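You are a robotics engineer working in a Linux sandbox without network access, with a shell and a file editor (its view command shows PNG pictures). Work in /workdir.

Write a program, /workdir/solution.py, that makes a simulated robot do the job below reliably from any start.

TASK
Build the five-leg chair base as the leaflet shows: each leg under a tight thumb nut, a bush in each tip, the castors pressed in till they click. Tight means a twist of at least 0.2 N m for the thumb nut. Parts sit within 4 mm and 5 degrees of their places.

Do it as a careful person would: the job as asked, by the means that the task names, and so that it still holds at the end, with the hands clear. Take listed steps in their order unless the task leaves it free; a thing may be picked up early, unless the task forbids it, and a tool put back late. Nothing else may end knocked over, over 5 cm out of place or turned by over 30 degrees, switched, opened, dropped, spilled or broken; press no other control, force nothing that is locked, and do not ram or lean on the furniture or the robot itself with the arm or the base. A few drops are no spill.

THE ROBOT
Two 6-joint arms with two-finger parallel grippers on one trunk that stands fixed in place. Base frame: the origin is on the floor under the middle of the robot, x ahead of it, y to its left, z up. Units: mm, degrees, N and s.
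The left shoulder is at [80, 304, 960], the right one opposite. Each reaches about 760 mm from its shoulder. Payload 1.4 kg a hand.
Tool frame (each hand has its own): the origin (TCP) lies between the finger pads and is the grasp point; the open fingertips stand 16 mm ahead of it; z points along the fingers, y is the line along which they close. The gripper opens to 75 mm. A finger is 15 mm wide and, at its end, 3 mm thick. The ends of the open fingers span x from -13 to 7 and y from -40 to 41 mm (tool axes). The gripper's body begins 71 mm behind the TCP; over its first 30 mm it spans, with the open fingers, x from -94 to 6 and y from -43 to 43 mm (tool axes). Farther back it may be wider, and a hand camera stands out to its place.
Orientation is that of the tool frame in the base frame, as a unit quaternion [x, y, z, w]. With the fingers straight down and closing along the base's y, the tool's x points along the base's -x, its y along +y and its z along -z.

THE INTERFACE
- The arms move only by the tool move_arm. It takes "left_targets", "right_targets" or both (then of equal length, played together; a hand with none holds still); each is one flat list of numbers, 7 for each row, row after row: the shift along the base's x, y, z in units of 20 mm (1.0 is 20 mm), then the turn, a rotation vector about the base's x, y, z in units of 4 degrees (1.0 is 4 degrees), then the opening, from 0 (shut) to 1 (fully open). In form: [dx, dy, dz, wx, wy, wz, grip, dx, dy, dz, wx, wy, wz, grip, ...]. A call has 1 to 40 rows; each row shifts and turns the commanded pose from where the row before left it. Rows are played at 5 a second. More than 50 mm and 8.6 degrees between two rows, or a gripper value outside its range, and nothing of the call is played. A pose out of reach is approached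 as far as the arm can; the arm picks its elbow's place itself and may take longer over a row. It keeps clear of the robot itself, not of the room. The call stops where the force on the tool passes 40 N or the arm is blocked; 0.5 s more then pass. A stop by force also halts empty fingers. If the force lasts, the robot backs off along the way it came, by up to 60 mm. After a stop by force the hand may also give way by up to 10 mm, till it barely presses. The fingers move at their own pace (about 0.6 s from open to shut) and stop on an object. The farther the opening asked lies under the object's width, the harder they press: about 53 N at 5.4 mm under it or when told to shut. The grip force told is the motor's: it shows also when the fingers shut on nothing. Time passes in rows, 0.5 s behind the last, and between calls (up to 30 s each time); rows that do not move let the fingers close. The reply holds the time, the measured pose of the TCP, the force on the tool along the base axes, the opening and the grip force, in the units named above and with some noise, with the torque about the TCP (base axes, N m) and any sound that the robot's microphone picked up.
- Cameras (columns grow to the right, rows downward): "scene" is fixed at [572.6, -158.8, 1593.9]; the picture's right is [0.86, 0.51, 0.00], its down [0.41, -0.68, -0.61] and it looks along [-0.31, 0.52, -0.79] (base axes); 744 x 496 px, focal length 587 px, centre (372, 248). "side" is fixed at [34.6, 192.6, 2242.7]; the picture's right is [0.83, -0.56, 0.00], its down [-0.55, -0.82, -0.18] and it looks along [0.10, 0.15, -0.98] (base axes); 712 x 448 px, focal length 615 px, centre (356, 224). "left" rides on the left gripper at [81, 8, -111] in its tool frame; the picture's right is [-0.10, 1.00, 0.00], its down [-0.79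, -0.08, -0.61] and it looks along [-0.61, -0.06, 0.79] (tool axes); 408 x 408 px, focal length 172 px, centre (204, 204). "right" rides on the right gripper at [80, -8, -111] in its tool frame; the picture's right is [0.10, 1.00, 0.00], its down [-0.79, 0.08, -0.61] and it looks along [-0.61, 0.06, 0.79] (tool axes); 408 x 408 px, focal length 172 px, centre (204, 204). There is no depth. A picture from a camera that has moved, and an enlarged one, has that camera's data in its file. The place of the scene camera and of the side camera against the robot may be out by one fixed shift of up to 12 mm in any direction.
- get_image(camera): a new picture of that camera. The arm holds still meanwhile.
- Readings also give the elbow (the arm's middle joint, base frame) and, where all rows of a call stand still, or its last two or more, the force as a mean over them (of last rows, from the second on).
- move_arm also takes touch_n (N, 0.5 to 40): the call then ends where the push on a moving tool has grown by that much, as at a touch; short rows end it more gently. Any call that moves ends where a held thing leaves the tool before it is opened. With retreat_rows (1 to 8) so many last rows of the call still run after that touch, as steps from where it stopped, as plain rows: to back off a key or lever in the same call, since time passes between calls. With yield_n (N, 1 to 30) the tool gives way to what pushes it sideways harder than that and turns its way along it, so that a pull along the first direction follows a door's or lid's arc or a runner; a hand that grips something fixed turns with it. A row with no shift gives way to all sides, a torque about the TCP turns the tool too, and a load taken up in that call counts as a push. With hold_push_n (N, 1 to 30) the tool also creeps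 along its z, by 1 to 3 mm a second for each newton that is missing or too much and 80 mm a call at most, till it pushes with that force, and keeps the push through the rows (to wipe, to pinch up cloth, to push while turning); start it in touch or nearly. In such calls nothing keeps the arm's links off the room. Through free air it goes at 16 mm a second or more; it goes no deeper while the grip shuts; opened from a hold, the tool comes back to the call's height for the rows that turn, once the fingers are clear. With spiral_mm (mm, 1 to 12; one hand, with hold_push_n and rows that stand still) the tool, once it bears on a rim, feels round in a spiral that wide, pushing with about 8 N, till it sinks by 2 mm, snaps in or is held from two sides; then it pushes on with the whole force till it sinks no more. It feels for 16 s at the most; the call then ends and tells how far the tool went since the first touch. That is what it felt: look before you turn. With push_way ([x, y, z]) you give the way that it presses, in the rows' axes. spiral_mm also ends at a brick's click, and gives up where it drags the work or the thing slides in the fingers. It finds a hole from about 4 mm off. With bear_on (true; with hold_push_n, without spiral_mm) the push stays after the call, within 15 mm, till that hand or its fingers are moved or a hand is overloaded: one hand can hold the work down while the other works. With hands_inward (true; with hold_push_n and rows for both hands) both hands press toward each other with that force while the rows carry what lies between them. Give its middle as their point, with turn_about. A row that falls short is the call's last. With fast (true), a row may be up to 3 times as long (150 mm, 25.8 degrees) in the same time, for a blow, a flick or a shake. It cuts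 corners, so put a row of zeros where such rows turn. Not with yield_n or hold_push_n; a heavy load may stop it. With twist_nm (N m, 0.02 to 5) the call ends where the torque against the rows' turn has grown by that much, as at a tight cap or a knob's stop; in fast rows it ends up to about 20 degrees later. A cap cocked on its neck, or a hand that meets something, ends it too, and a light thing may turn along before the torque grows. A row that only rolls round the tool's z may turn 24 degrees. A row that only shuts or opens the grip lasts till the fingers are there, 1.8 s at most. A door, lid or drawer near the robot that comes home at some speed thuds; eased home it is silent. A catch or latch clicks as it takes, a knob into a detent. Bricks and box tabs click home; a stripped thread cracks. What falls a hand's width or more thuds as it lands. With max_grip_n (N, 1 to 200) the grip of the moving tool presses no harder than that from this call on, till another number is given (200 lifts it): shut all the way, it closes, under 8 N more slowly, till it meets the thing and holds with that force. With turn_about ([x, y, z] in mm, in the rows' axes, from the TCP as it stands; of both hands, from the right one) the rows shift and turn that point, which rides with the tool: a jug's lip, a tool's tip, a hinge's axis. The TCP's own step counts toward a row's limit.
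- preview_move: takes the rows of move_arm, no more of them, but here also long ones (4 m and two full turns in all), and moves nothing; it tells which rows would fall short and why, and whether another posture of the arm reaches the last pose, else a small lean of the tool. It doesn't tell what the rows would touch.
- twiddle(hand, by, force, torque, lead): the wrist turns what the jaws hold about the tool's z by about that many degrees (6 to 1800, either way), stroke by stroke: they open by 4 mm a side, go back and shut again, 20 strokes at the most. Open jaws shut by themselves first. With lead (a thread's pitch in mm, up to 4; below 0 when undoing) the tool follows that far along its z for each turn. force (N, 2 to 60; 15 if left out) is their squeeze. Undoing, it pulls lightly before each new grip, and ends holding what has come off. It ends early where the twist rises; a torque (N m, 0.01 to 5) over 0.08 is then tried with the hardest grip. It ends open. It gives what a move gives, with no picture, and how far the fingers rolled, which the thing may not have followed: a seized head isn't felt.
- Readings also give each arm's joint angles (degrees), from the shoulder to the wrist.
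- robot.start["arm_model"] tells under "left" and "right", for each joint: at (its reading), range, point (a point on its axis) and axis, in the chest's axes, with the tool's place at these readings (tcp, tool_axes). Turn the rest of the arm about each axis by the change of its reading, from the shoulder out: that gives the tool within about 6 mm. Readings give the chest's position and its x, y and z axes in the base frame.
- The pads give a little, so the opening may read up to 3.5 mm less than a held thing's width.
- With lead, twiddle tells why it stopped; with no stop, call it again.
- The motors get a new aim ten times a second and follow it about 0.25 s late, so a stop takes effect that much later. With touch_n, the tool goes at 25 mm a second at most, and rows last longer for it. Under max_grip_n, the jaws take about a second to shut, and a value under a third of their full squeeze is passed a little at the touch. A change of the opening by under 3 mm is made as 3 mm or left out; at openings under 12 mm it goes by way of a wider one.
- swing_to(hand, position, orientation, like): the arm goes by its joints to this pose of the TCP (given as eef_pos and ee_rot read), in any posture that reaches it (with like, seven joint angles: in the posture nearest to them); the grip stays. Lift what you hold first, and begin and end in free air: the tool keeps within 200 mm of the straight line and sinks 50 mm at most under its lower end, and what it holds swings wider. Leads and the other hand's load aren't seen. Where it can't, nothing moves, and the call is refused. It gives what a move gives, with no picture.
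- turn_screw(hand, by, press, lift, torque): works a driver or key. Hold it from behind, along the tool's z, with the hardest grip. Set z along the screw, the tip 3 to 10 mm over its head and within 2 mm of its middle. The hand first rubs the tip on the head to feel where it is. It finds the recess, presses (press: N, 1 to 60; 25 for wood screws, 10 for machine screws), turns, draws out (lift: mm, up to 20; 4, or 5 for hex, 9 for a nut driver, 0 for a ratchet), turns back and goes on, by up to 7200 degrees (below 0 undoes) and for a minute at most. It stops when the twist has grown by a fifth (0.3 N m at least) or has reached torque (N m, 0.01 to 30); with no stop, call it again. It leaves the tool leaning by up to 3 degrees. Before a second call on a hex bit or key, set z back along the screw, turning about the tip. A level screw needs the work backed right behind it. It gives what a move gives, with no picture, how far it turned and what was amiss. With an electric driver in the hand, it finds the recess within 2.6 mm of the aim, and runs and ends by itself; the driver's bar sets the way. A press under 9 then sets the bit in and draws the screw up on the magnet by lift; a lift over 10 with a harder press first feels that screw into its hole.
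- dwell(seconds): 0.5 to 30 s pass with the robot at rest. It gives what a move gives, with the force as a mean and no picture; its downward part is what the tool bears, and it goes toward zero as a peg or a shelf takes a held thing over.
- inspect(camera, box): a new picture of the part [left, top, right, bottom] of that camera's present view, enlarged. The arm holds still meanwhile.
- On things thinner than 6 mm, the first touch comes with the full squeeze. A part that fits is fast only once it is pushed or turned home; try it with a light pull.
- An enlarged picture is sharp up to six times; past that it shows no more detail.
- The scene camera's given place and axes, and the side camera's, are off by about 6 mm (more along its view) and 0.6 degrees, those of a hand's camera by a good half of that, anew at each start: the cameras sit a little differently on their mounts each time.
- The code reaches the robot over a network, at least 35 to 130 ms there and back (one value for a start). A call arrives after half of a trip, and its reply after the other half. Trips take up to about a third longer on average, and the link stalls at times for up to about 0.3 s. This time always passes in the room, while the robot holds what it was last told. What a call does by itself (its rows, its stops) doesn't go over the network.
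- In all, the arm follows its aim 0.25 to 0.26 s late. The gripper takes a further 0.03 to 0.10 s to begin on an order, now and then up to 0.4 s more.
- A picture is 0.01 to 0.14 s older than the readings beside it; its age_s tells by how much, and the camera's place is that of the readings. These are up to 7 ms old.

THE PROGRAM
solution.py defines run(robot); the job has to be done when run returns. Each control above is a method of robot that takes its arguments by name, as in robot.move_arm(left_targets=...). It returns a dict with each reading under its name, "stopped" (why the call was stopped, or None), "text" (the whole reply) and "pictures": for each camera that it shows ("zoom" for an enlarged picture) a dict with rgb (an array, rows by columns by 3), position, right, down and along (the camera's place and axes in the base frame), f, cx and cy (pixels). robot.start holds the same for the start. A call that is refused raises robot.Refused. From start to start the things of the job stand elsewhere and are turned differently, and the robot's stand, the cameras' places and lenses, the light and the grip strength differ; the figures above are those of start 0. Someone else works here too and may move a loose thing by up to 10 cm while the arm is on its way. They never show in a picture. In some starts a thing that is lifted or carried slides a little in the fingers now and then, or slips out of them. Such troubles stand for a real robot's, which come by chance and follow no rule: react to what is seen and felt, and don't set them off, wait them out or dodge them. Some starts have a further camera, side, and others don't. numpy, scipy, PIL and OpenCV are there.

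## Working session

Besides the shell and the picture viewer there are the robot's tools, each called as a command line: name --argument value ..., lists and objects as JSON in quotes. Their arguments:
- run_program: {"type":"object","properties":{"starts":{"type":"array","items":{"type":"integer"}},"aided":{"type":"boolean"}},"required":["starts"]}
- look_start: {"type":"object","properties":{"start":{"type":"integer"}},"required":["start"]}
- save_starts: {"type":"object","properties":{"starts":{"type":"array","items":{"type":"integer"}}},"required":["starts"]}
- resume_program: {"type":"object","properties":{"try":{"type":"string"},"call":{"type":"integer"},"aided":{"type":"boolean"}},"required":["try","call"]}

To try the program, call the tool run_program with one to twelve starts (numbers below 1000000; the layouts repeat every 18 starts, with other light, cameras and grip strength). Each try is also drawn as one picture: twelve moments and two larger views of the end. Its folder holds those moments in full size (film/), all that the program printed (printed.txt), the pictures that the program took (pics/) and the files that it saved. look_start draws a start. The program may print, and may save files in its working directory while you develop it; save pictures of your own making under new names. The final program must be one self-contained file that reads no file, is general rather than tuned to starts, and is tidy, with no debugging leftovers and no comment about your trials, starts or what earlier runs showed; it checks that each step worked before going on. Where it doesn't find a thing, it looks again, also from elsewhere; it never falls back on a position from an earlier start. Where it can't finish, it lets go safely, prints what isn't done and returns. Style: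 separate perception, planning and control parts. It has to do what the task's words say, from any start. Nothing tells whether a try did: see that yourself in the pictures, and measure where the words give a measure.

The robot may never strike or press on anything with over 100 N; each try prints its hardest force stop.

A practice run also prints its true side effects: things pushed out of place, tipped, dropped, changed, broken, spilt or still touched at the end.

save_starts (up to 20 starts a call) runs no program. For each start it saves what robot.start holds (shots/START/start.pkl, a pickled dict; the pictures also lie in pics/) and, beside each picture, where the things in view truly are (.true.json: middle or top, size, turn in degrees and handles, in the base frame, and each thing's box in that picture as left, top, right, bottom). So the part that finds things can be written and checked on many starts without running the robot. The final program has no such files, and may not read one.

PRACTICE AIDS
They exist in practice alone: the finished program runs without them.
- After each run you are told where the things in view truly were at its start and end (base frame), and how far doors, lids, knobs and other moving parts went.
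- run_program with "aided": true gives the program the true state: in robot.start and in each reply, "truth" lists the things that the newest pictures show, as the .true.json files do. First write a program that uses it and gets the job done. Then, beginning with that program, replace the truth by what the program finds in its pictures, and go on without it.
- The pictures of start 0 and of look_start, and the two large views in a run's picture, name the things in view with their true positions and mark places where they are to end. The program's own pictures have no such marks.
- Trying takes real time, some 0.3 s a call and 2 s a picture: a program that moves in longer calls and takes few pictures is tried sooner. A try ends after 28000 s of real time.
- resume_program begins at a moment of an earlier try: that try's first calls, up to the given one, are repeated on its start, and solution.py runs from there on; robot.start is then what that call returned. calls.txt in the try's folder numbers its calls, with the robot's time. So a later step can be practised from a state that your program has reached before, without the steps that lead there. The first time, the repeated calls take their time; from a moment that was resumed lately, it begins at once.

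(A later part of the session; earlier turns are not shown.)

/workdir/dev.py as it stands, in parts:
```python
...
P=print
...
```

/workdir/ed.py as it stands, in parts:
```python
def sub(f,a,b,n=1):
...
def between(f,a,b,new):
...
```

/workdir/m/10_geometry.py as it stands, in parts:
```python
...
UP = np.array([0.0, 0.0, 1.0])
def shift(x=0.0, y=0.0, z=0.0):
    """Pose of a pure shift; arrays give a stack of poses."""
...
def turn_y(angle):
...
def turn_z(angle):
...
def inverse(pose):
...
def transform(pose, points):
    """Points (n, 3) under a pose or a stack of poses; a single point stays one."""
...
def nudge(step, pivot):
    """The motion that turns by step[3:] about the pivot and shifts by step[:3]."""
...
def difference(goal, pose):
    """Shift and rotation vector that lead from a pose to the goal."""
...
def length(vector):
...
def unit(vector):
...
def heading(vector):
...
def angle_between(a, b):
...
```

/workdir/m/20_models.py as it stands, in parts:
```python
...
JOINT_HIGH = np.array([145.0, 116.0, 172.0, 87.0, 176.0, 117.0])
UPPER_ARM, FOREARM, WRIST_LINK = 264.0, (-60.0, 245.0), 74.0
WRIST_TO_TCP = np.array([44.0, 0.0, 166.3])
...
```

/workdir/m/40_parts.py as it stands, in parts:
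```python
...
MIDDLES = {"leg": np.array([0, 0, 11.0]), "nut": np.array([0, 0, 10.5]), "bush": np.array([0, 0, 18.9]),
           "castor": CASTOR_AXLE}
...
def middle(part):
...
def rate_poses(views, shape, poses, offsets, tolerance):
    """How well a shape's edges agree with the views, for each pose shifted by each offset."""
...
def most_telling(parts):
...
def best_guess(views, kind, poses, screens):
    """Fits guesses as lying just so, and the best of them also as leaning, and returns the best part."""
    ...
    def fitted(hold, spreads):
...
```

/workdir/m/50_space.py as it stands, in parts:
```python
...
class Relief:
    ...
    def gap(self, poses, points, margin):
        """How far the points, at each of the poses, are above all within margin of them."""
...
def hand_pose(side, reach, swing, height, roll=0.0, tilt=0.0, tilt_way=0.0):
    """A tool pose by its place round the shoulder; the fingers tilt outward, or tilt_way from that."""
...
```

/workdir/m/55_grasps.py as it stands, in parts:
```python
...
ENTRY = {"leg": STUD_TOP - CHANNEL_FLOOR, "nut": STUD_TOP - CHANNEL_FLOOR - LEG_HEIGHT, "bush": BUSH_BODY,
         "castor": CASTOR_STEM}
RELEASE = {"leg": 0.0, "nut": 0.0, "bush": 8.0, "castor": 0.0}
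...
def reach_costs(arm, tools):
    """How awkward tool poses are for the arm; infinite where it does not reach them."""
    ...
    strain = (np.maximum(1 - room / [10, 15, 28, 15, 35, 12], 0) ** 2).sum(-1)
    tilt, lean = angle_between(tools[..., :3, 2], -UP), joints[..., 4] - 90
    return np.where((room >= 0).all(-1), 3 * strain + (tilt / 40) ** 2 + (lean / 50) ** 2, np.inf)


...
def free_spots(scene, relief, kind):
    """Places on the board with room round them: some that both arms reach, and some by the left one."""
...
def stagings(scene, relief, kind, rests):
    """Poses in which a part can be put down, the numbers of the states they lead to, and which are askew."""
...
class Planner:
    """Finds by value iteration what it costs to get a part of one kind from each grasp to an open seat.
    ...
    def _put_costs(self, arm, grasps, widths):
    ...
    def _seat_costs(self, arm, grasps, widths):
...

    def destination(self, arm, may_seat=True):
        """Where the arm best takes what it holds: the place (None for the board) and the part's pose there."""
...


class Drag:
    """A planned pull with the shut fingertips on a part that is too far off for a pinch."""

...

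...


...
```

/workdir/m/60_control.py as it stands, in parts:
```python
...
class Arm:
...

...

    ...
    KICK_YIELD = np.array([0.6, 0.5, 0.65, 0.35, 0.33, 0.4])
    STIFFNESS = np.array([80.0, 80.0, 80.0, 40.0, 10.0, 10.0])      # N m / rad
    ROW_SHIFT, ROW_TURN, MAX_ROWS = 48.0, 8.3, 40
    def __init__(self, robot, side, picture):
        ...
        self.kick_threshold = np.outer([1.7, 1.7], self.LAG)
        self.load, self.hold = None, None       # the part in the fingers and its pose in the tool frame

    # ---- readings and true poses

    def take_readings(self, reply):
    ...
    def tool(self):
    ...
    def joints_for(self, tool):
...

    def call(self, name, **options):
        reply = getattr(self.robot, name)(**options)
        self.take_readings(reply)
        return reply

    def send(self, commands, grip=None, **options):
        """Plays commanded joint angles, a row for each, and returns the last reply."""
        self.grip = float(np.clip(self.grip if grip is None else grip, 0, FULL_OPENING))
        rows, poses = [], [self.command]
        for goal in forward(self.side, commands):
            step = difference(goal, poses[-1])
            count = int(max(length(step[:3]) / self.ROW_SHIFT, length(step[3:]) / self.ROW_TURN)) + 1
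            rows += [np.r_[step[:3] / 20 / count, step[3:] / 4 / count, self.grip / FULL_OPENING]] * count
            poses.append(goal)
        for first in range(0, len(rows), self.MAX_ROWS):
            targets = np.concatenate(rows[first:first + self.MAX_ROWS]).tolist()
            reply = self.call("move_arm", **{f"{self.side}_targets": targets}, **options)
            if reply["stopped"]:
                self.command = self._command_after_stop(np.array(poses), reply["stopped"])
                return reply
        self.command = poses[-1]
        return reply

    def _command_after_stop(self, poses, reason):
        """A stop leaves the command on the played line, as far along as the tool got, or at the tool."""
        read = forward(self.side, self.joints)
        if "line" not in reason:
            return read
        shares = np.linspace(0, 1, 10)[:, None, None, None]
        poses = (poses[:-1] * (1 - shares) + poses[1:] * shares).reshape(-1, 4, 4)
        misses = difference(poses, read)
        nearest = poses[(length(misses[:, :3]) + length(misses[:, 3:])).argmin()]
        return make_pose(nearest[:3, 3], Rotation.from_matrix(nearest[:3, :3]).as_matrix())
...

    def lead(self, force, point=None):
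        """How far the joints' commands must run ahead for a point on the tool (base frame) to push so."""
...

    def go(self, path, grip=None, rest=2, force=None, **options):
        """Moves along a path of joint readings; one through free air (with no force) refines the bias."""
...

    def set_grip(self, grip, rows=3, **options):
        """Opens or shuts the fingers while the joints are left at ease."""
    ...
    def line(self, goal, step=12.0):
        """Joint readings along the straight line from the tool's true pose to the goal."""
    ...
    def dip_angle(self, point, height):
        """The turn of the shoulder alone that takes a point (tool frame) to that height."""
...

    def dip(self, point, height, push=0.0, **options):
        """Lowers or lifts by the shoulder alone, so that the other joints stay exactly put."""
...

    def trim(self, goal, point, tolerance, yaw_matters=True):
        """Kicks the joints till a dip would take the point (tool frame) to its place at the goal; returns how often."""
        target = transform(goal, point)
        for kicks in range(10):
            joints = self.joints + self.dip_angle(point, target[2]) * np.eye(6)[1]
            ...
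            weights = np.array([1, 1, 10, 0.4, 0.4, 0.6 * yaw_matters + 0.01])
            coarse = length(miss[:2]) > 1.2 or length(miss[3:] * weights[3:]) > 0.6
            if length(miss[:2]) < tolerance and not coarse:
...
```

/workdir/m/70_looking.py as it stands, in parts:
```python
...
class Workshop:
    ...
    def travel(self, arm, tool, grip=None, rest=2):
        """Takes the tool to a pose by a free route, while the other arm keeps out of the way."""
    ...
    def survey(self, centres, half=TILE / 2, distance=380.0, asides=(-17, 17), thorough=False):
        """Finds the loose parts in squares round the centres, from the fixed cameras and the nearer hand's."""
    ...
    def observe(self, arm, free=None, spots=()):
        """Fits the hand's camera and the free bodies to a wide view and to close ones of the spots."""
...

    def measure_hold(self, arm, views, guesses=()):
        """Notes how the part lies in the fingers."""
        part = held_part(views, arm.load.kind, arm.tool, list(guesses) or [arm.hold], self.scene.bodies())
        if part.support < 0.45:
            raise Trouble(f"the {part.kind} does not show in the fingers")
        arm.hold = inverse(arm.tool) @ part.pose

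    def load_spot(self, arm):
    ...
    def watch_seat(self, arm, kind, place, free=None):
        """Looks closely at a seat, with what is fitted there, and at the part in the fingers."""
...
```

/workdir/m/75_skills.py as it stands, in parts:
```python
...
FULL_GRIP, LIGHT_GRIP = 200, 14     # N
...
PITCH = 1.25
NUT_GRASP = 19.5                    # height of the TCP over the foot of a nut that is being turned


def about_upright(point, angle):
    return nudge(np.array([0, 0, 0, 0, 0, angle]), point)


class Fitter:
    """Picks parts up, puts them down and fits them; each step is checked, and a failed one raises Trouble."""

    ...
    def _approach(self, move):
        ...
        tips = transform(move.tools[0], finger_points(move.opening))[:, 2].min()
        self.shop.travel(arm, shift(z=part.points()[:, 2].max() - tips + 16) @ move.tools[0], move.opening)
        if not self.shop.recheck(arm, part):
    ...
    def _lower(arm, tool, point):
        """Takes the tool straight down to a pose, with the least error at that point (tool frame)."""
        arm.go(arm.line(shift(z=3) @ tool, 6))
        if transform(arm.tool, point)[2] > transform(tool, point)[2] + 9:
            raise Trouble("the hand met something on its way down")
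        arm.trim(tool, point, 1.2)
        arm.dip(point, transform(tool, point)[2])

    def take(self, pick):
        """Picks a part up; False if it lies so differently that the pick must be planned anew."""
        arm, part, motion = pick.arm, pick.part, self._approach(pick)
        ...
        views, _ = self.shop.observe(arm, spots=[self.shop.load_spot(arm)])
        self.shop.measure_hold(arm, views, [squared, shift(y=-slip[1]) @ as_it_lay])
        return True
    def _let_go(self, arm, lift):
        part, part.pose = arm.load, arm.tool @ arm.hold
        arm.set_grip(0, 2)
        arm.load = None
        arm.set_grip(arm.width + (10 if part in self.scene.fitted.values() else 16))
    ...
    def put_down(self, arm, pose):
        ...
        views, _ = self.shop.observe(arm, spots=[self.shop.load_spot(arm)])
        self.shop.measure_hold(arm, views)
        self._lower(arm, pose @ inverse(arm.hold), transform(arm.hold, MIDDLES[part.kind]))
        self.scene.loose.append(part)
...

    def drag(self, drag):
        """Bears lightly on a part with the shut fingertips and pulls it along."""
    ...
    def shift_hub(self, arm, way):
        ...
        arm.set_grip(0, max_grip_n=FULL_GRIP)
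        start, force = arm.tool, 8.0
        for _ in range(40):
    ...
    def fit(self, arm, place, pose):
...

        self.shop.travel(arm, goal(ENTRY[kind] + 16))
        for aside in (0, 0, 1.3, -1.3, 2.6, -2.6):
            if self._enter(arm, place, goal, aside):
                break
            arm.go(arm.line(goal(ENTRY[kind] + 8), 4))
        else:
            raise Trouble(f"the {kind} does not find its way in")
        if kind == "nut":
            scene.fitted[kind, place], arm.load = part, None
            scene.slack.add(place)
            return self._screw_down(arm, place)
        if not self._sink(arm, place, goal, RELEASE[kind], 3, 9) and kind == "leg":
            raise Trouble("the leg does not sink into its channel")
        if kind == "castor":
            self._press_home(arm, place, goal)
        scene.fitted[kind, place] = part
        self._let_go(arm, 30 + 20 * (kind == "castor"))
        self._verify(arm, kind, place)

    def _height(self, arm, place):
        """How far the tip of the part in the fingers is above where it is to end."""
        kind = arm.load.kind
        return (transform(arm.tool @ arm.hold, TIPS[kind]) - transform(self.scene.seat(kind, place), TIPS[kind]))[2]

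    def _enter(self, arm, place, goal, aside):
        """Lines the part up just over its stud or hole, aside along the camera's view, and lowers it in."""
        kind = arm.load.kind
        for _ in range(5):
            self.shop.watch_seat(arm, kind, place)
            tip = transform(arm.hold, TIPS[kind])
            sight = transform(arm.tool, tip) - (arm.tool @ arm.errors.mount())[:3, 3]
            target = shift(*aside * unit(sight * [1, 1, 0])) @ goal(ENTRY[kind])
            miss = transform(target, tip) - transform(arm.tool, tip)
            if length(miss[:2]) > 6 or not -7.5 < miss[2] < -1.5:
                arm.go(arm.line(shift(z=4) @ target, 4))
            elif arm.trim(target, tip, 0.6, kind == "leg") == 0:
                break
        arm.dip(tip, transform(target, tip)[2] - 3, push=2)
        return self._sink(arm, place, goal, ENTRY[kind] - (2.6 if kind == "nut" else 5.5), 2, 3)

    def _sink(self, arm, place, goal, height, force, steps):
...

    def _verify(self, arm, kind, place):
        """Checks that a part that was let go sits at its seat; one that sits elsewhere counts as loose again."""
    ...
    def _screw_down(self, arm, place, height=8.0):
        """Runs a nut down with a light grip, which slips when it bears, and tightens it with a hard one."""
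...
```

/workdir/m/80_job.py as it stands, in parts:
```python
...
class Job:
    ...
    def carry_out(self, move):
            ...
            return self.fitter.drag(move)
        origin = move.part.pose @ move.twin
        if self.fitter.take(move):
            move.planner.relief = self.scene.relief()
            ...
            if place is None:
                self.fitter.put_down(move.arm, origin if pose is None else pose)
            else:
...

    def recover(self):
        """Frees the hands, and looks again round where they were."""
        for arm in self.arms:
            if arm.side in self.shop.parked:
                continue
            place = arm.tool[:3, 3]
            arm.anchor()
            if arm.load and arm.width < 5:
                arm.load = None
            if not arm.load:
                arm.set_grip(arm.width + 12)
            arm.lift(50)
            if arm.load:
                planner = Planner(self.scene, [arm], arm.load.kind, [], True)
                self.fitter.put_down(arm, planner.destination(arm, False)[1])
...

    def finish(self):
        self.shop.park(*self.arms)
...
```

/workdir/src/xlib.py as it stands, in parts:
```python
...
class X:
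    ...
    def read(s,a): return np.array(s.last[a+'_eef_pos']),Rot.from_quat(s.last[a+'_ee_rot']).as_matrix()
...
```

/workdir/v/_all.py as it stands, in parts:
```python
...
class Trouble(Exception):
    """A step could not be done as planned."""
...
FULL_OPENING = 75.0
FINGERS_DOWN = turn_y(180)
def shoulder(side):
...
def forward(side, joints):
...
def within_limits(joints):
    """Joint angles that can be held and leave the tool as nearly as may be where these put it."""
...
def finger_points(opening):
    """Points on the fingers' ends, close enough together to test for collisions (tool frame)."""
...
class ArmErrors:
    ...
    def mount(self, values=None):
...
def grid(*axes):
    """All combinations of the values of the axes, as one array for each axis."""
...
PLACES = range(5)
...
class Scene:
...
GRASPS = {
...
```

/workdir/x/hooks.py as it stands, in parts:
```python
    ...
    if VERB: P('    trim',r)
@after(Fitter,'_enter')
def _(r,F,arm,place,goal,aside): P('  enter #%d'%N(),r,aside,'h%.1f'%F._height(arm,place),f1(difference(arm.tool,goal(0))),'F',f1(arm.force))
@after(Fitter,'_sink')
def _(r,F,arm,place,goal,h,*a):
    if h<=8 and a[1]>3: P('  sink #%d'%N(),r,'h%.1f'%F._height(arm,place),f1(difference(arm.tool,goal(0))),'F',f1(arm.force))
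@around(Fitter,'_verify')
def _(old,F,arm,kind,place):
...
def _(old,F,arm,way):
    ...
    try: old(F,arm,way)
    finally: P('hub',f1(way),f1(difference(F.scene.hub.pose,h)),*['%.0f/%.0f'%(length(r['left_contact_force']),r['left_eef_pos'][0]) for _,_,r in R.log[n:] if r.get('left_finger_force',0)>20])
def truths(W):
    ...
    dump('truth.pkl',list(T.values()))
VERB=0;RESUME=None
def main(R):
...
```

```bash
cd /workdir && cat m/40_parts.py; grep -n "^def \|^class " m/10_geometry.py m/30_vision.py m/35_search.py m/50_space.py m/25_errors.py | cut -d: -f3- | tr '\n' ';'
```

```text
# =============================================================================
# Perception: finding and telling apart the loose parts
# =============================================================================

ORDER = ("leg", "nut", "bush", "castor")
ROUND = ("nut", "bush")
MIDDLES = {"leg": np.array([0, 0, 11.0]), "nut": np.array([0, 0, 10.5]), "bush": np.array([0, 0, 18.9]),
           "castor": CASTOR_AXLE}
SIZES = {"leg": 90.0, "nut": 15.0, "bush": 20.0, "castor": 50.0}       # of a ball round the middle
# The ways in which a part can lie, as a turn and the height of its middle; the handiest comes first.
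RESTS = {kind: np.array([shift(z=height) @ turn @ shift(*-MIDDLES[kind]) for turn, height in ways])
         for kind, ways in {
             "leg": [(turn_x(0), 11), (turn_x(90), 13.2), (turn_x(180), 11), (turn_x(270), 13.2)],
             "nut": [(turn_x(0), 10.5), (turn_y(90), 12.8), (turn_x(180), 5.1)],
             "bush": [(turn_x(0), 18.9), (turn_y(77.6), 12.3), (turn_x(180), 2.6)],
             "castor": [(turn_y(51), 25), (turn_y(-85), 25), (turn_x(90), 24.3), (turn_x(-90), 24.3)]}.items()}


def middle(part):
    return transform(part.pose, MIDDLES[part.kind])


def best_views(views, place):
    """Up to four views, each of another camera, that show the surroundings of a place best."""
    ring = place + transform(turn_z(np.arange(0, 360, 30.0))[:, None], [[15, 0, 0], [35, 0, 15]]).reshape(-1, 3)
    rated = [(view.shows(view.project(ring)).mean(), view) for view in views]
    chosen = {}
    for share, view in sorted(rated, key=lambda entry: -entry[0] ** 3 * entry[1].scale(place)):
        if share > 0.6 and len(chosen) < 4:
            chosen.setdefault(view.camera, view)
    return list(chosen.values())


def rate_poses(views, shape, poses, offsets, tolerance):
    """How well a shape's edges agree with the views, for each pose shifted by each offset."""
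    scores = np.zeros((len(poses), len(offsets)))
    place = transform(poses, shape.points[::16]).mean((0, 1))
    every = 1 + (len(poses) > 20)
    for view in views:
        if not view.shows(view.project(place)):
            continue
        eyes = transform(inverse(poses), view.camera.position)
        points, tangents = shape.edges(eyes)
        owners, edges = np.indices(points.shape[:2])[:, :, ::every].reshape(2, -1)
        points = points[owners, edges]
        shown = ~blocked(points + CHAMFER_DEPTH * unit(eyes[owners] - points), eyes[owners], shape.solids)
        owners, points, tangents = owners[shown], points[shown], tangents[edges[shown]]
        pixels, _, normals = edge_normals(view, transform(poses[owners], points[:, None])[:, 0],
                                          (poses[owners, :3, :3] @ tangents[..., None])[..., 0])
        responses = view.responses(int(np.clip(round(tolerance * view.scale(place)), 3, 15)))
        rows, columns = responses.shape[1:]
        layers = np.round(heading(normals) / 22.5).astype(int) % 8
        cells = layers * rows * columns + np.floor(pixels).astype(int) @ [1, columns]
        steps = np.round(view.project(place + offsets) - view.project(place)).astype(int) @ [1, columns]
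        values = responses.take(cells[:, None] + steps, mode="clip") - np.float32(0.15)
        values[~view.shows(pixels)] = 0
        scores += every * np.add.reduceat(values, np.searchsorted(owners, np.arange(len(poses))))
    return scores


def stands(kind, pose):
    """Whether a round part has its axis upright, so that its heading does not matter."""
    return kind in ROUND and abs(pose[2, 2]) > 0.99


def spun(kind, rest, step):
    return turn_z(np.arange(0, 1 if stands(kind, rest) else 360, step)) @ rest


def fit_part(views, kind, pose, freedom, screens):
    """A part fitted from a first guess, with its support; its merit is what it explains less what it lacks."""
    part = Body(kind, pose)
    reach = np.clip(3 * max(view.scale(part.position) for view in views), 4, 10)
    fit = Fit(views, [part], {part: freedom}, (reach, 0.7 * reach, 0.5 * reach, 2, 2), screens)
    above_clutter = rate_poses(views, part.shape, part.pose[None], np.zeros((1, 3)), 3.0)[0, 0]
    part.merit, part.support = (fit.hits[part] - 0.4 * fit.seen[part] + above_clutter) / len(views), fit.support()
    return part


def ways_to_lie(kind):
    """Stacks of poses in which a thing may lie round a spot on the floor; a leg has one end there."""
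    if kind == "wheels":
        return [shift(z=25 + 10 * np.sin(np.radians(2 * lean))) @ turn_z(np.arange(0, span, step)) @ turn_x(lean)
                for lean, span, step in ((0, 180, 15), (15, 360, 15), (35, 360, 20), (72, 360, 45), (90, 1, 1))]
    ends, step = ((-69, 69), 5) if kind == "leg" else ((0,), 15)
    return [np.concatenate([spun(kind, shift(end) @ rest, step) for end in ends]) for rest in RESTS[kind]]


def guesses(views, kind, place, reach, floor):
    """The best pose, with its rating, for each way in which a thing can lie on the floor round this place."""
    step = max(reach / 7, 1.5)
    x, y = grid(*[np.arange(-reach, reach + 0.1, step)] * 2)
    spots = place + np.c_[x, y, 0 * x]
    margins = (2, 22) if kind == "wheels" else (2,)
    offsets = np.unique(np.concatenate([np.c_[x, y, floor.top(spots, m) - place[2]] for m in margins]), axis=0)
    found = []
    for poses in ways_to_lie(kind):
        scores = rate_poses(views, SHAPES[kind], shift(*place) @ poses, offsets, max(3.0, step))
        pose, offset = np.unravel_index(scores.argmax(), scores.shape)
        found.append((scores.max() / len(views), shift(*place + offsets[offset]) @ poses[pose]))
    return sorted(found, key=lambda guess: -guess[0])


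def most_telling(parts):
    return max(parts, key=lambda part: part.merit, default=None)


def castor_on(views, wheels, screens):
    """The castor that has its wheels at this pose, by a search for its stem all round the axle."""
    spin, flip = grid(np.arange(0, 360, 6.0), np.array([0, 180]))
    poses = wheels @ turn_y(spin) @ turn_z(flip) @ shift(*-CASTOR_AXLE)
    solids = [solid for body in screens for solid in body.solids()]
    buried = inside(transform(poses, [[0, 0, -CASTOR_STEM + 3], [0, 0, -5]]), solids, -3.5).any(1)
    scores = rate_poses(views, SHAPES["castor"], poses, np.zeros((1, 3)), 3.0)[:, 0] - 5 * buried * len(views)
    return most_telling(fit_part(views, "castor", poses[k], loosely(2, 4), screens) for k in np.argsort(-scores)[:3])


def best_guess(views, kind, poses, screens):
    """Fits guesses as lying just so, and the best of them also as leaning, and returns the best part."""
    if kind == "wheels":
        wheels = most_telling(fit_part(views, kind, pose, loosely(5, 10), screens) for pose in poses)
        wheels = fit_part(views, kind, wheels.pose, loosely(4, 8), screens)
        return castor_on(views, wheels.pose, screens) if wheels.support > 0.4 else wheels
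    part = most_telling(fit_part(views, kind, pose, sliding(4, 0 if stands(kind, pose) else 8), screens)
                        for pose in poses)
    if 0.25 < part.support < 0.88:
        leaning = fit_part(views, kind, part.pose, loosely(4, 8), screens)
        if leaning.support > part.support + 0.07 and leaning.merit > 1.1 * part.merit:
            return leaning
    return part


def believable(part, screens):
    """Whether a fitted part shows well enough, and not where another is."""
    others = [solid for body in screens if body.kind in ORDER for solid in body.solids()]
    return (part.kind in ORDER and part.support > (0.6 if part.kind == "leg" else 0.5) and part.merit > 22
            and inside(part.points(), others, 1).mean() < 0.2)


def identify(views, place, floor, screens, again=True):
    """The part that shows round a place on the floor, or None; a doubtful one is sought again round itself."""
    rated = {thing: guesses(views, thing, place, 32 if thing == "wheels" else 14, floor)
             for thing in ("leg", "nut", "bush", "wheels")}
    enough = max(0.5 * max(found[0][0] for found in rated.values()), 14)
    parts = [best_guess(views, thing, [pose for score, pose in found[:3] if score > 0.75 * found[0][0]], screens)
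             for thing, found in rated.items() if found[0][0] > enough]
    best = most_telling(parts)
    if again and best and best.kind in ROUND and 0.4 < best.support < 0.72:
        parts.append(identify(views, np.r_[middle(best)[:2], place[2]], floor, screens, False))
    return most_telling(part for part in parts if part and believable(part, screens))


def refit(views, part, screens):
    """A known part fitted anew, as it lay or, if that tells clearly more, with a castor's stem elsewhere."""
    if part.kind != "castor":
        return best_guess(views, part.kind, [part.pose], screens)
    castor = fit_part(views, "castor", part.pose, np.diag([4, 4, 1, 3, 3, 6]), screens)
    other = castor_on(views, castor.pose @ shift(*CASTOR_AXLE), screens)
    return other if other.merit > castor.merit + 12 else castor


def held_part(views, kind, tool, holds, screens):
    """The part in the fingers, from guesses at its pose in the tool frame; if they fit badly, from a search."""
    def fitted(hold, spreads):
        pose = tool @ hold
        for some in (views[:1], views[1:] if kind != "leg" else views)[:len(views)]:
            part = fit_part(some, kind, pose, hinged(pinch, pose[:3, 3], spreads), screens)
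            pose = part.pose
        return part

    pinch = tool @ shift(z=10)
    part = most_telling(fitted(hold, [1.5, 1, 1, 0.5, 1.5, 0.5]) for hold in holds)
    if part.support < 0.7:
        x, z = grid(*[np.arange(-12, 12.1, 2.0)] * 2)
        offsets = np.c_[x, 0 * x, z] @ tool[:3, :3].T
        spins = np.arange(-180, 180, 6.0) if kind != "leg" else np.arange(-30, 31, 2.0)
        poses = pinch @ turn_y(spins) @ inverse(pinch) @ tool @ holds[0]
        scores = rate_poses(views[-1:], SHAPES[kind], poses, offsets, 2.5) - abs(spins[:, None]) / 30
        pose, offset = np.unravel_index(scores.argmax(), scores.shape)
        other = fitted(inverse(tool) @ shift(*offsets[offset]) @ poses[pose], [3, 1.5, 3, 3, 5, 3])
        return other if other.merit > part.merit + 10 else part
    return part


def racked_castor(views, hole, screens):
    """The castor that stands in the rack's hole at this place, or None."""
    poses = shift(*hole - UP) @ turn_z(np.arange(0, 360, 6.0)) @ turn_y(2)
    scores = rate_poses(views, SHAPES["castor"], poses, np.zeros((1, 3)), 3.0)
    part = fit_part(views, "castor", poses[scores.argmax()], np.diag([0.3, 0.3, 0.1, 1, 1, 6]), screens)
    return part if believable(part, screens) and part.support > 0.55 and length(part.position - hole) < 4 else None


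def pegged_bush(views, peg, screens):
    """The bush that stands on the peg at this place, or None."""
    part = fit_part(views, "bush", shift(*peg), sliding(2, 0), screens)
    return part if believable(part, screens) and part.support > 0.6 and length(part.position - peg) < 3 else None


def solid_corners(solid):
    pose, half, is_round = solid
    angles = np.radians(np.arange(15, 360, 30) if is_round else np.arange(45, 360, 90))
    ring = np.c_[np.cos(angles), np.sin(angles)] * (1.03 if is_round else np.sqrt(2))
    return transform(pose, np.array([(x, y, z) for x, y in ring for z in (-1, 1)]) * half)


def stir(views, places, solids):
    """How much the views show at each place of edges that run all ways and are not those of the solids."""
    total, count = np.zeros(len(places)), np.zeros(len(places))
    for view in views:
        if view.shows(view.project(places)).mean() < 0.02:
            continue
        covered = view.hidden.copy()
        for solid in solids:
            view.cover(covered, solid_corners(solid), 3)
        across, down = view.slopes()
        products = [(a * b).sum(2) for a, b in ((across, across), (across, down), (down, down))]
        power = products[0] + products[2] + 1e-9
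        weight = np.clip((np.sqrt(power) - 0.02) / 0.04, 0, 1) * (covered == 0) / power
        xx, xy, yy = (cv2.GaussianBlur(product * weight, (0, 0), 8 * view.scale(places.mean(0)))
                      for product in products)
        pixels = view.project(places)
        clear = view.shows(pixels) & (view.sample(covered, pixels[None])[0] == 0)
        total += clear * np.sqrt(np.maximum(view.sample((xx + yy) / 2 - np.hypot((xx - yy) / 2, xy), pixels[None])[0], 0))
        count += clear
    return total / (count + 0.3)


def find_parts(views, scene, centre, half, thorough=False):
    """Finds anew the loose parts in a square round the centre; if thorough, also faint ones and those on the hub."""
    square = inverse(shift(*centre) @ turn_z(heading(scene.board.pose[:3, 0])))
    for part in [part for part in scene.loose if abs(transform(square, middle(part))[:2]).max() < half]:
        near = best_views(views, middle(part))
        if near:
            scene.loose.remove(part)
            part = refit(near, part, scene.bodies())
            if believable(part, scene.bodies()) and part.support > 0.62:
                scene.loose.append(part)
    for homes, finder in ((RACK_HOLES, racked_castor), (PEGS, pegged_bush)):
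        for home in transform(scene.board.pose, homes):
            near = abs(transform(square, home)[:2]).max() < half + 20 and best_views(views, home)
            part = near and finder(near, home, scene.bodies())
            scene.loose += [part] if part else []
    x, y = grid(*[np.arange(-half - 12, half + 12.1, 3.0)] * 2)
    places = transform(inverse(square), np.c_[x, y, 0 * x])
    floor = Relief(scene.level - BOARD_THICKNESS).plus([scene.board] + scene.assembly() * thorough)
    places[:, 2] = floor.top(places)
    on_board = transform(inverse(scene.board.pose), places)
    untried, signs = (on_board[:, 0] > -BOARD_HALF[0] - 45) & (on_board[:, 1] < BOARD_HALF[1] + 12), None
    for _ in range(30):
        if signs is None:
            known = [scene.mount, scene.leaflet, *scene.loose] + scene.assembly() * (not thorough)
            solids = scene.board.solids()[1:] + [solid for body in known for solid in body.solids()]
            signs = stir(views, places + 14 * UP, solids)
        best = (signs * untried).argmax()
        if signs[best] * untried[best] < (0.15 if thorough else 0.27):
            return
        untried &= length(places - places[best]) > 20
        near = best_views(views, places[best])
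        part = near and identify(near, places[best], floor, scene.bodies())
        if part:
            scene.loose.append(part)
            signs = None
def shift(x=0.0, y=0.0, z=0.0):;def _turn(angle, i, j):;def turn_x(angle):;def turn_y(angle):;def turn_z(angle):;def make_pose(position, rotation):;def inverse(pose):;def transform(pose, points):;def nudge(step, pivot):;def difference(goal, pose):;def blend(start, goal, share):;def length(vector):;def unit(vector):;def heading(vector):;def angle_between(a, b):;def wrap(angle, period=360.0):;def righted(pose, axis, toward=UP):;class Camera:;class Lens:;def stated_camera_pose(picture):;class View:;def crossing(solid, starts, ways):;def inside(points, solids, margin=0.0):;def blocked(points, eye, solids):;def visible_edges(view, body, solids):;def edge_normals(view, points, tangents):;def match_edges(view, points, tangents, reach):;def loosely(shift_mm, turn_deg):;def sliding(shift_mm, turn_deg):;def hinged(frame, origin, spreads):;class Fit:;def grid(*axes):;def find_camera(view, bodies, covariance, screens=()):;def best_of(views, kind, poses, freedom, count=4, screens=()):;def blue_spots(view):;def find_hub(view, levels=TABLE_LEVELS):;def find_board(view, hub):;def find_leaflet(views, board):;class Relief:;def joint_line(start, goal, step=6.5):;def plan_route(errors, start, goal, points, relief):;def hand_pose(side, reach, swing, height, roll=0.0, tilt=0.0, tilt_way=0.0):;class ArmErrors:;
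```

```bash
cd /workdir && cat > p1.py <<'E'
from ed import *
f='60_control.py'
sub(f,"np.array([80.0, 80.0, 80.0, 40.0, 10.0, 10.0])      # N m / rad","np.array([80.0, 80.0, 80.0, 10.0, 10.0, 10.0])      # N m / rad\n    STRETCHED = 36.0        # with the elbow straighter than this, friction reads as a large force")
sub(f,"        self.load, self.hold = None, None       # the part in the fingers and its pose in the tool frame\n",
"        self.load, self.hold = None, None       # the part in the fingers and its pose in the tool frame\n        self.clicked = False\n")
between(f,"    def call(self, name","    def lead(self",'''    def call(self, name, **options):
        reply = getattr(self.robot, name)(**options)
        self.take_readings(reply)
        self.clicked |= any(sound in reply["text"].partition("heard")[2] for sound in ("snap", "click"))
        return reply

    def send(self, commands, grip=None, **options):
        """Plays commanded joint angles, a row for each; returns why the arm was stopped, if it was."""
        self.grip = float(np.clip(self.grip if grip is None else grip, 0, FULL_OPENING))
        rows = []
        for goal in forward(self.side, commands):
            step, self.command = difference(goal, self.command), goal
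            count = int(max(length(step[:3]) / self.ROW_SHIFT, length(step[3:]) / self.ROW_TURN)) + 1
            rows += [np.r_[step[:3] / 20 / count, step[3:] / 4 / count, self.grip / FULL_OPENING]] * count
        for first in range(0, len(rows), self.MAX_ROWS):
            targets = np.concatenate(rows[first:first + self.MAX_ROWS]).tolist()
            stopped = self.call("move_arm", **{f"{self.side}_targets": targets}, **options)["stopped"]
            if stopped:
                self.anchor()
                if self.load and "left the tool" in stopped:
                    raise Trouble(f"the {self.load.kind} slipped out of the fingers")
                return stopped
        return None

    def anchor(self):
        """Sets the command anew to where the arm is, as a stop leaves it unknown."""
        goal, self.command = forward(self.side, within_limits(self.joints + self.bias)), forward(self.side, self.joints)
        self.call("swing_to", hand=self.side, position=goal[:3, 3].tolist(), like=np.insert(self.joints, 2, 0).tolist(),
                  orientation=Rotation.from_matrix(goal[:3, :3]).as_quat().tolist())
        self.command = goal

''')
between(f,"    def go(self, path","    def set_grip(self",'''    def go(self, path, grip=None, rest=2, force=None, again=True):
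        """Moves along a path of joint readings; one through free air (with no force) refines the bias."""
        commands, joints, run = [], self.joints, np.zeros(6)
        ahead = self.bias + (0 if force is None else self.lead(force))
        for target in path:
            step, joints = target - joints, target
            self.sense = np.clip(self.sense + step / 0.1, -1, 1)
            run = np.where(run * step < 0, 0, run) + step
            commands.append(target + ahead + self.LAG * np.clip(run / 0.1, -1, 1))
        stopped = self.send(commands + commands[-1:] * rest, grip)
        if stopped and again and self.joints[2] < self.STRETCHED:
            self.go(path[length(path - self.joints).argmin():], grip, rest, force, False)
        elif stopped:
            raise Trouble(f"the {self.side} arm was {stopped}")
        elif force is None and rest >= 2:
            self.bias = self.bias + 0.4 * (abs(run) > 1.2) * np.clip(joints - self.joints, -0.8, 0.8)

    def over(self, tool, height):
        """The pose that high over another, drawn in as far as it takes not to stretch the elbow more."""
        inward = unit((shoulder(self.side) - tool[:3, 3]) * [1, 1, 0])
        tools = shift(*(np.arange(0, 16.0)[:, None] * inward + height * UP).T) @ tool
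        elbow = min(self.joints_for(tool)[2], self.STRETCHED)
        return tools[np.argmax(np.minimum(self.joints_for(tools)[:, 2], elbow))]

    def lift(self, height, step=8.0):
        self.go(self.line(self.over(self.tool, height), step))

    def push(self, goal, force, point=None, stir=0.0):
        """Aims for a goal close by, and pushes with that force besides; stir is a level force that goes once round."""
        joints = self.joints_for(goal)
        ways = np.sign(joints - self.joints) * (abs(joints - self.joints) > 0.3)
        self.sense = np.where(ways, ways, self.sense)
        turns = np.arange(0, 406, 45.0) if stir else []
        forces = [force + transform(turn_z(turn), [stir, 0, 0]) for turn in turns] + [force] * 3
        return self.send([joints + self.bias + self.LAG * ways + self.lead(each, point) for each in forces])

''')
between(f,"    def dip(self, point","    def trim(self",'''    def dip(self, point, height, push=0.0):
        """Lowers or lifts by the shoulder alone, so that the other joints stay exactly put."""
        angle = self.dip_angle(point, height)
        lead = np.sign(angle) * self.LAG[1] + self.lead(-push * UP)[1]
        ease, count = self.joints + self.bias, int(abs(angle) / 0.6) + 1
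        turns = np.r_[lead * 0.7, lead + np.linspace(0, angle, count + 1)[1:], lead + angle]
        self.sense[1] = np.sign(angle)
        self.send(ease + turns[:, None] * np.eye(6)[1])

    def settle(self, point, height, tolerance=1.2):
        """Dips, with more lead each time, till the point is at that height; returns how far over it the point stays."""
        extra = 0.0
        for _ in range(4):
            self.dip(point, height - extra)
            miss = transform(self.tool, point)[2] - height
            if abs(miss) < tolerance:
                break
            extra += np.clip(0.9 * miss, -4, 4)
        return miss

''')
sub(f,"for kicks in range(10):","for kicks in range(7):")
sub(f,"coarse = length(miss[:2]) > 1.2 or length(miss[3:] * weights[3:]) > 0.6","coarse = length(miss[:2]) > 2.5 or length(miss[3:] * weights[3:]) > 0.7")
f='75_skills.py'
sub(f,"self.shop.travel(arm, shift(z=part.points()[:, 2].max() - tips + 16) @ move.tools[0], move.opening)","self.shop.travel(arm, arm.over(move.tools[0], part.points()[:, 2].max() - tips + 16), move.opening)")
between(f,"        arm.go(arm.line(shift(z=3) @ tool, 6))","    def take(self",'''        arm.go(arm.line(shift(z=3) @ tool, 6))
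        if arm.force[2] < 13:
            arm.trim(tool, point, 1.2)
            if arm.settle(point, transform(tool, point)[2]) < 4.5:
                return
        raise Trouble("the hand met something on its way down")

''')
between(f,"        start, force = arm.tool, 8.0","        arm.set_grip(0, 2)\n        scene.carry",'''        start, force = arm.tool, 4.0
        for _ in range(30):
            rest = (start[:3, 3] + way - arm.tool[:3, 3]) * [1, 1, 0]
            if rest @ unit(way) < 8 or arm.width < 50:
                break
            aim = shift(*way - rest + 8 * unit(rest)) @ start
            if arm.push(aim, force * (unit(rest) + UP), transform(aim, 12 * UP)):
                break
            if length((start[:3, 3] + way - arm.tool[:3, 3])[:2]) > length(rest) - 3:
                force += 2
''')
between(f,"        self.shop.travel(arm, goal(ENTRY[kind] + 16))","    def _verify(",'''        self.shop.travel(arm, goal(ENTRY[kind] + 16))
        self._enter(arm, place, goal)
        if kind == "nut":
            scene.fitted[kind, place], arm.load = part, None
            scene.slack.add(place)
            return self._screw_down(arm, place)
        if self._sink(arm, place, goal, RELEASE[kind], 3, 3 * (kind == "leg")) > 3.5 and kind == "leg":
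            raise Trouble("the leg does not sink into its channel")
        if kind == "castor":
            self._press_home(arm, place, goal)
        scene.fitted[kind, place] = part
        self._let_go(arm, 30 + 20 * (kind == "castor"))
        self._verify(arm, kind, place)

    def _height(self, arm, place):
        """How far the tip of the part in the fingers is above where it is to end."""
        kind = arm.load.kind
        return (transform(arm.tool @ arm.hold, TIPS[kind]) - transform(self.scene.seat(kind, place), TIPS[kind]))[2]

    def _line_up(self, arm, place, goal, first_hold):
        """Brings the part in the fingers, by sight, to just over its stud or hole."""
        kind = arm.load.kind
        for _ in range(4):
            self.shop.watch_seat(arm, kind, place)
            slid = difference(inverse(arm.hold), inverse(first_hold))
            if length(slid[:3]) > 8 or length(slid[3:]) > 9:
                raise Trouble(f"the {kind} has slid in the fingers")
            tip, target = transform(arm.hold, TIPS[kind]), goal(ENTRY[kind])
            miss = transform(target, tip) - transform(arm.tool, tip)
            if length(miss[:2]) > 6 or miss[2] < -9:
                arm.go(arm.line(shift(z=5) @ target, 4))
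                continue
            if miss[2] > -2:
                arm.settle(tip, transform(target, tip)[2] + 4, 2)
            if arm.trim(target, tip, 0.8, kind == "leg") < 2:
                return

    def _enter(self, arm, place, goal):
        """Feels for the way in with light pecks, first where the camera has it and then round about."""
        kind, first_hold = arm.load.kind, arm.hold
        for pecks in PECKS:
            self._line_up(arm, place, goal, first_hold)
            tip = transform(arm.hold, TIPS[kind])
            sight = heading(transform(arm.tool, tip) - (arm.tool @ arm.errors.mount())[:3, 3])
            for along, across in pecks:
                target = shift(*transform(turn_z(sight), [along, across, 0])) @ goal(ENTRY[kind])
                rim = transform(target, tip)[2]
                arm.trim(target, tip, 0.7, kind == "leg")
                arm.dip(tip, rim - 3, push=2)
                inside_at = ENTRY[kind] - WELL_IN[kind]
                if self._sink(arm, place, goal, inside_at, 2, 0) < inside_at:
                    return
                arm.settle(tip, rim + 4, 2.5)
        raise Trouble(f"the {kind} does not find its way in")

    def _sink(self, arm, place, goal, height, force, stirs):
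        """Pushes the part gently down to that height, stirring harder each time it catches; returns its height."""
        catches, now = 0, self._height(arm, place)
        while now > height + 0.8 * (stirs > 0) and catches <= stirs:
            tip = transform(arm.tool @ arm.hold, TIPS[arm.load.kind])
            step = 3 if stirs == 0 else 6
            arm.push(goal(max(now - step, -1)), -(force + catches) * UP, tip if arm.load.kind != "leg" else None, 1.5 * catches)
            before, now = now, self._height(arm, place)
            catches += (now > before - 1) * (1 + 3 * (now < 3))
        return now

    def _press_home(self, arm, place, goal):
        """Presses a castor in ever harder till it clicks."""
        arm.clicked = False
        for force in (6, 11, 16, 20, 24, 28, 32, 36, 40, 44):
            arm.push(goal(-1), -force * UP, (arm.tool @ arm.hold)[:3, 3])
            if arm.clicked:
                return
        raise Trouble("the castor does not click")

''')
sub(f,"NUT_GRASP = 19.5 ",'''# How deep a part must sink past the rim to count as in, and where to peck: along the camera's view and across it.
WELL_IN = {"leg": 8.0, "nut": 2.6, "bush": 7.0, "castor": 8.0}
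PECKS = [[(0, 0), (1.5, 0), (-1.5, 0), (0, 1.5), (0, -1.5)],
         [(0, 0), (3, 0), (-3, 0), (1.5, 1.8), (1.5, -1.8), (-1.5, 1.8), (-1.5, -1.8)]]
NUT_GRASP = 19.5 ''')
sub(f,"    def drag(self, drag):",'''    def get_clear(self, arm):
        """Takes the hand up from wherever it is, and puts down what it still holds."""
        arm.anchor()
        if arm.load:
            arm.set_grip(0, max_grip_n=FULL_GRIP)
            arm.load = arm.load if arm.width > 5 else None
        if not arm.load:
            arm.set_grip(arm.width + 12)
        arm.lift(max(self.scene.level + 110 - arm.tool[2, 3], 15))
        if arm.load:
            views, _ = self.shop.observe(arm, spots=[self.shop.load_spot(arm)])
            self.shop.measure_hold(arm, views, 0.0)
            self.put_down(arm, Planner(self.scene, [arm], arm.load.kind, [], True).destination(arm)[1])

    def drag(self, drag):''')
sub(f,"self.shop.measure_hold(arm, views, [squared, shift(y=-slip[1]) @ as_it_lay])","self.shop.measure_hold(arm, views, guesses=[squared, shift(y=-slip[1]) @ as_it_lay])")
sub(f,'''        self.shop.measure_hold(arm, views)
        self._lower(arm, pose''','''        self.shop.measure_hold(arm, views, 0.0)
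        self._lower(arm, pose''')
f='70_looking.py'
sub(f,"def measure_hold(self, arm, views, guesses=()):","def measure_hold(self, arm, views, least_support=0.45, guesses=()):")
sub(f,"        if part.support < 0.45:\n","        if part.support < least_support:\n")
sub(f,"        arm.hold = inverse(arm.tool) @ part.pose","        if part.support > 0.45:\n            arm.hold = inverse(arm.tool) @ part.pose")
f='55_grasps.py'
between(f,"    def destination(self","class Drag:",'''    def destination(self, arm):
        """Where the arm best takes what it holds: the place (None for the board) and the part's pose there."""
        grasp, width = inverse(arm.hold)[None], np.array([arm.width])
        put, seat = self._put_costs(arm, grasp, width)[:, 0], self._seat_costs(arm, grasp, width)[:, 0]
        put = put + np.minimum(self.onward, 1e3)
        if seat.min(initial=np.inf) < put.min():
            return self.places[seat.argmin()], self.seats[seat.argmin()]
        return None, self.stagings[put.argmin()] if np.isfinite(put.min()) else self._any_way_down(arm)

    def _any_way_down(self, arm):
        """A pose just over the board for a part that lies oddly in the fingers."""
        spots = np.array(free_spots(self.scene, self.relief, self.kind))
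        number, tilt, roll = grid(np.arange(len(spots)), np.arange(0, 61, 15.0), np.arange(-90, 91, 30.0))
        turns = turn_z(heading(spots[number] - shoulder(arm.side))) @ turn_y(-tilt) @ turn_z(roll) @ FINGERS_DOWN
        tools = shift(*(spots[number] - transform(turns @ arm.hold, MIDDLES[self.kind])).T) @ turns
        points = np.r_[arm.points(), finger_points(arm.width + 16)]
        tools = shift(z=3 - self.relief.gap(tools, points, 5)) @ tools
        heights = transform(tools @ arm.hold, MIDDLES[self.kind])[:, 2]
        return tools[(reach_costs(arm, tools) + heights).argmin()] @ arm.hold


''')
sub(f,"    tilt, lean = angle_between(tools[..., :3, 2], -UP), joints[..., 4] - 90","    strain += 5 * np.maximum(1 - room[..., 2] / 12, 0) ** 2\n    tilt, lean = angle_between(tools[..., :3, 2], -UP), joints[..., 4] - 90")
f='80_job.py'
sub(f,"        origin = move.part.pose @ move.twin\n","")
sub(f,"origin if pose is None else pose","pose")
between(f,"    def recover(self)","    def finish(self",'''    def recover(self):
        """Frees the hands, and looks again round where they were."""
        places = [np.r_[arm.tool[:2, 3], self.scene.level] for arm in self.arms if arm.side not in self.shop.parked]
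        for _ in range(4):
            try:
                for arm in self.arms:
                    if arm.side not in self.shop.parked:
                        self.fitter.get_clear(arm)
                return self.shop.survey(places, 130.0, 330.0)
            except (Trouble, self.robot.Refused) as trouble:
                print(f"trouble: {trouble}")
        raise Trouble("the hands do not get clear")

''')
f='40_parts.py'
sub(f,'''        return best_guess(views, part.kind, [part.pose], screens)
''','''        found = best_guess(views, part.kind, [part.pose], screens)
        if found.support > 0.75:
            return found
        x, y = grid(*[np.arange(-14, 14.1, 2.0)] * 2)
        poses = nudge(np.outer(np.arange(-9, 10, 3.0), np.eye(6)[5]), middle(part)) @ part.pose
        scores = rate_poses(views, part.shape, poses, np.c_[x, y, 0 * x], 2.5)
        pose, offset = np.unravel_index(scores.argmax(), scores.shape)
        return most_telling([found, best_guess(views, part.kind, [shift(x[offset], y[offset]) @ poses[pose]], screens)])
''')
E
python p1.py; sed -n '/^def nudge/,/^def difference/p' m/10_geometry.py; sed -n '/^class Relief/,/^def joint_line/p' m/50_space.py; sed -n '/^def plan_route/,/^def hand_pose/p' m/50_space.py; grep -n "heard" runs/022_start4/out.txt runs/025_start4/out.txt | cut -c1-250 | head -3
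```

```text
def nudge(step, pivot):
    """The motion that turns by step[3:] about the pivot and shifts by step[:3]."""
    rotation = Rotation.from_rotvec(step[3:], degrees=True).as_matrix()
    return make_pose(pivot - rotation @ pivot + step[:3], rotation)


def difference(goal, pose):
class Relief:
    """The height of whatever stands at each place of a grid."""

    CELL, CORNER, SIZE = 2.0, np.array([-400.0, -800.0]), np.array([700, 1000])

    def __init__(self, heights):
        self.heights = np.broadcast_to(np.float32(heights), self.SIZE).copy()
        self._widened = {}

    def _cells(self, points):
        return np.clip(np.round((points[..., :2] - self.CORNER) / self.CELL), 0, self.SIZE - 1).astype(int)

    def plus(self, bodies):
        relief = Relief(self.heights)
        for solid in (solid for body in bodies for solid in body.solids()):
            middle, reach = solid[0][:3, 3], abs(solid[0][:3, :3]) @ solid[1]
            low, high = self._cells(middle - reach), self._cells(middle + reach) + 1
            rows, columns = grid(np.arange(low[0], high[0]), np.arange(low[1], high[1]))
            starts = np.c_[self.CORNER + self.CELL * np.c_[rows, columns], np.zeros(len(rows))]
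            enter, leave = crossing(solid, starts, np.tile(UP, (len(rows), 1)))
            relief.heights[rows, columns] = np.maximum(relief.heights[rows, columns], leave * (leave > enter))
        return relief

    def top(self, points, margin=0):
        """The greatest height within margin of each point."""
        if margin not in self._widened:
            across = 2 * int(margin / self.CELL) + 1
            disc = cv2.getStructuringElement(cv2.MORPH_ELLIPSE, (across, across))
            self._widened[margin] = cv2.dilate(self.heights, disc)
        cells = self._cells(points)
        return self._widened[margin][cells[..., 0], cells[..., 1]]

    def gap(self, poses, points, margin):
        """How far the points, at each of the poses, are above all within margin of them."""
        placed = transform(poses, points)
        return (placed[..., 2] - self.top(placed, margin)).min(-1)


def joint_line(start, goal, step=6.5):
def plan_route(errors, start, goal, points, relief):
    """Joint readings that take the hand (its points, tool frame) up, across and down, no higher than needed."""
    def rise(joints, height):
        tool = errors.links(joints)[-1]
        lift = height - transform(tool, points)[:, 2].min()
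        if lift < 3:
            return joints[None]
        lifts = np.linspace(0, lift, int(lift / 22) + 2)[1:]
        return np.r_[[joints], within_limits(errors.joints_for(shift(z=lifts) @ tool))]

    for height in relief.heights.min() + np.arange(40, 320, 20):
        up, down = rise(start, height), rise(goal, height)[::-1]
        for via in (down[0], np.r_[up[-1, 0], down[0, 1:]], np.r_[down[0, 0], up[-1, 1:]]):
            dense = np.r_[joint_line(up[-1], via, 2), joint_line(via, down[0], 2)]
            if relief.gap(errors.links(dense)[-1], points, 20).min() > 14:
                return np.r_[up[1:], joint_line(up[-1], via), joint_line(via, down[0]), down[1:]]
    raise Trouble("there is no free way for the arm")


def hand_pose(side, reach, swing, height, roll=0.0, tilt=0.0, tilt_way=0.0):
runs/022_start4/out.txt:46:press 30 #58 t582 [367.43  41.75 835.9 ] err [ 0.97 -2.17 -4.17 -0.29  0.19 -0.29] F [-3.5 -2.2 24.3] M [ 0.12 -0.28 -0.06] w 48.4/57 heard: snap
```

```bash
cd /workdir && cat > p2.py <<'E'
from ed import *
sub('40_parts.py',"nudge(np.outer(np.arange(-9, 10, 3.0), np.eye(6)[5]), middle(part)) @ part.pose","about_upright(middle(part), np.arange(-9, 10, 3.0)) @ part.pose")
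sub('75_skills.py','''def about_upright(point, angle):
    return nudge(np.array([0, 0, 0, 0, 0, angle]), point)


''','')
sub('10_geometry.py',"def difference(goal",'''def about_upright(point, angle):
    """The turn, or turns, about the upright through a point."""
    return shift(*point) @ turn_z(angle) @ shift(*-point)


def difference(goal''')
f='50_space.py'
sub(f,"def plan_route(",'''def raised(errors, tool, heights):
    """The poses that high over a tool pose, each drawn in as far as it takes not to stretch the elbow more."""
    inward = unit((shoulder(errors.side) - tool[:3, 3]) * [1, 1, 0])
    tools = shift(z=np.asarray(heights))[..., None, :, :] @ shift(*np.outer(inward, np.arange(0, 60, 1.5))) @ tool
    elbows = np.minimum(errors.joints_for(tools)[..., 2], min(errors.joints_for(tool)[2], STRETCHED))
    return np.take_along_axis(tools, elbows.argmax(-1)[..., None, None, None], -3)[..., 0, :, :]


def plan_route(''')
sub(f,"within_limits(errors.joints_for(shift(z=lifts) @ tool))","within_limits(errors.joints_for(raised(errors, tool, lifts)))")
sub('20_models.py',"UPPER_ARM, FOREARM, WRIST_LINK =","STRETCHED = 36.0            # with the elbow straighter than this, friction reads as a large force\nUPPER_ARM, FOREARM, WRIST_LINK =")
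f='60_control.py'
sub(f,"    STRETCHED = 36.0        # with the elbow straighter than this, friction reads as a large force\n","")
sub(f,"self.joints[2] < self.STRETCHED","self.joints[2] < STRETCHED")
between(f,"    def over(self","    def lift(self","")
sub(f,"self.over(self.tool, height)","raised(self.errors, self.tool, height)")
sub('75_skills.py',"arm.over(move.tools[0], part","raised(arm.errors, move.tools[0], part")
s=open('x/hooks.py').read()
a=s.index("@after(Fitter,'_enter')");b=s.index("@around(Fitter,'_verify')")
s=s[:a]+'''@after(Fitter,'_sink')
def _(r,F,arm,place,goal,h,force,stirs): P('  %s #%d h%.1f'%('sink' if stirs or force>2 else 'peck',N(),r),f1(np.r_[transform(arm.tool,transform(arm.hold,TIPS[arm.load.kind]))-transform(goal(0),transform(arm.hold,TIPS[arm.load.kind])),difference(arm.tool,goal(0))[3:]][[0,1,3,4,5]]),'Fz%.0f'%arm.force[2])
'''+s[b:]
s=s.replace("'%.0f/%.0f'%(length(r['left_contact_force']),r['left_eef_pos'][0])","'%.0f,%.0f/%.0f,%.0f'%(length(r['left_contact_force'][:2]),r['left_contact_force'][2],r['left_eef_pos'][0],r['left_eef_pos'][2])")
s=s.replace("VERB=0;RESUME=None",'''VERB=0;RESUME=None;ONLY=None
@around(Scene,'open_places')
def _(old,S,kind):
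    if not ONLY: return old(S,kind)
    if not hasattr(S,'only'):
        order=np.argsort([-length(transform(S.hub.pose@turn_z(72*k),[188,0,0])-shoulder('left')) for k in PLACES]);S.only=[order[k] for k in ONLY]
    return [p for p in old(S,kind) if p in S.only]''')
open('x/hooks.py','w').write(s)
open('x/o.py','w').write('ONLY=(0,4)\n')
E
python p2.py; grep -n "self.side" m/25_errors.py | head -2; python build.py x/hooks.py x/o.py; cat > t12.py <<'E'
from dev import *
class Job2: pass
J=undump('runs/032_start2/ck_108.pkl');J.scene.settle();a=J.arms[0]
T=hand_pose('left',515,0,780)
print(a.errors.joints_for(T),raised(a.errors,T,30)[:3,3]-T[:3,3],a.errors.joints_for(raised(a.errors,T,np.array([20,60,100.]))))
p=Planner(J.scene,[a],'leg',[],True);a.load=J.scene.supply('leg')[0];a.hold=inverse(GRASPS['leg'].poses[0])@turn_y(35);a.width=25
print(p._any_way_down(a), p.destination(a))
E
OMP_NUM_THREADS=1 python t12.py
```

```text
17:        self.side, self.stated_mount = side, stated_mount
22:        return nudge((self.values if values is None else values)[:6], shoulder(self.side))
[ 1.76 83.2  13.62 81.77 88.34 -2.25] [ 0.  0. 30.] [[ 1.76 81.11 13.62 83.87 88.34 -2.25]
 [ 1.75 76.99 13.62 87.99 88.34 -2.26]
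 [ 1.74 73.02 13.63 91.98 88.34 -2.26]]
[[ -0.87   0.49  -0.08 328.81]
 [  0.49   0.87   0.04 150.  ]
 [  0.09   0.    -1.   777.75]
 [  0.     0.     0.     1.  ]] (None, array([[ -0.97,  -0.26,  -0.  , 352.74],
       [ -0.26,   0.97,   0.  , 414.39],
       [  0.  ,   0.  ,  -1.  , 767.85],
       [  0.  ,   0.  ,   0.  ,   1.  ]]))
```

```bash
cd /workdir && cat > mon.sh <<'E'
while true; do echo "$(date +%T) $(ps -eo rss,pcpu,cmd | grep -v grep | grep -i python | grep -v versions | awk '{printf "%d/%d ", $1/1024,$2}') free $(free -m | awk '/Mem/{print $7}')"; sleep 60; done
E
nohup sh mon.sh > v/mon.txt 2>&1 &
```

```text
(no output)
```

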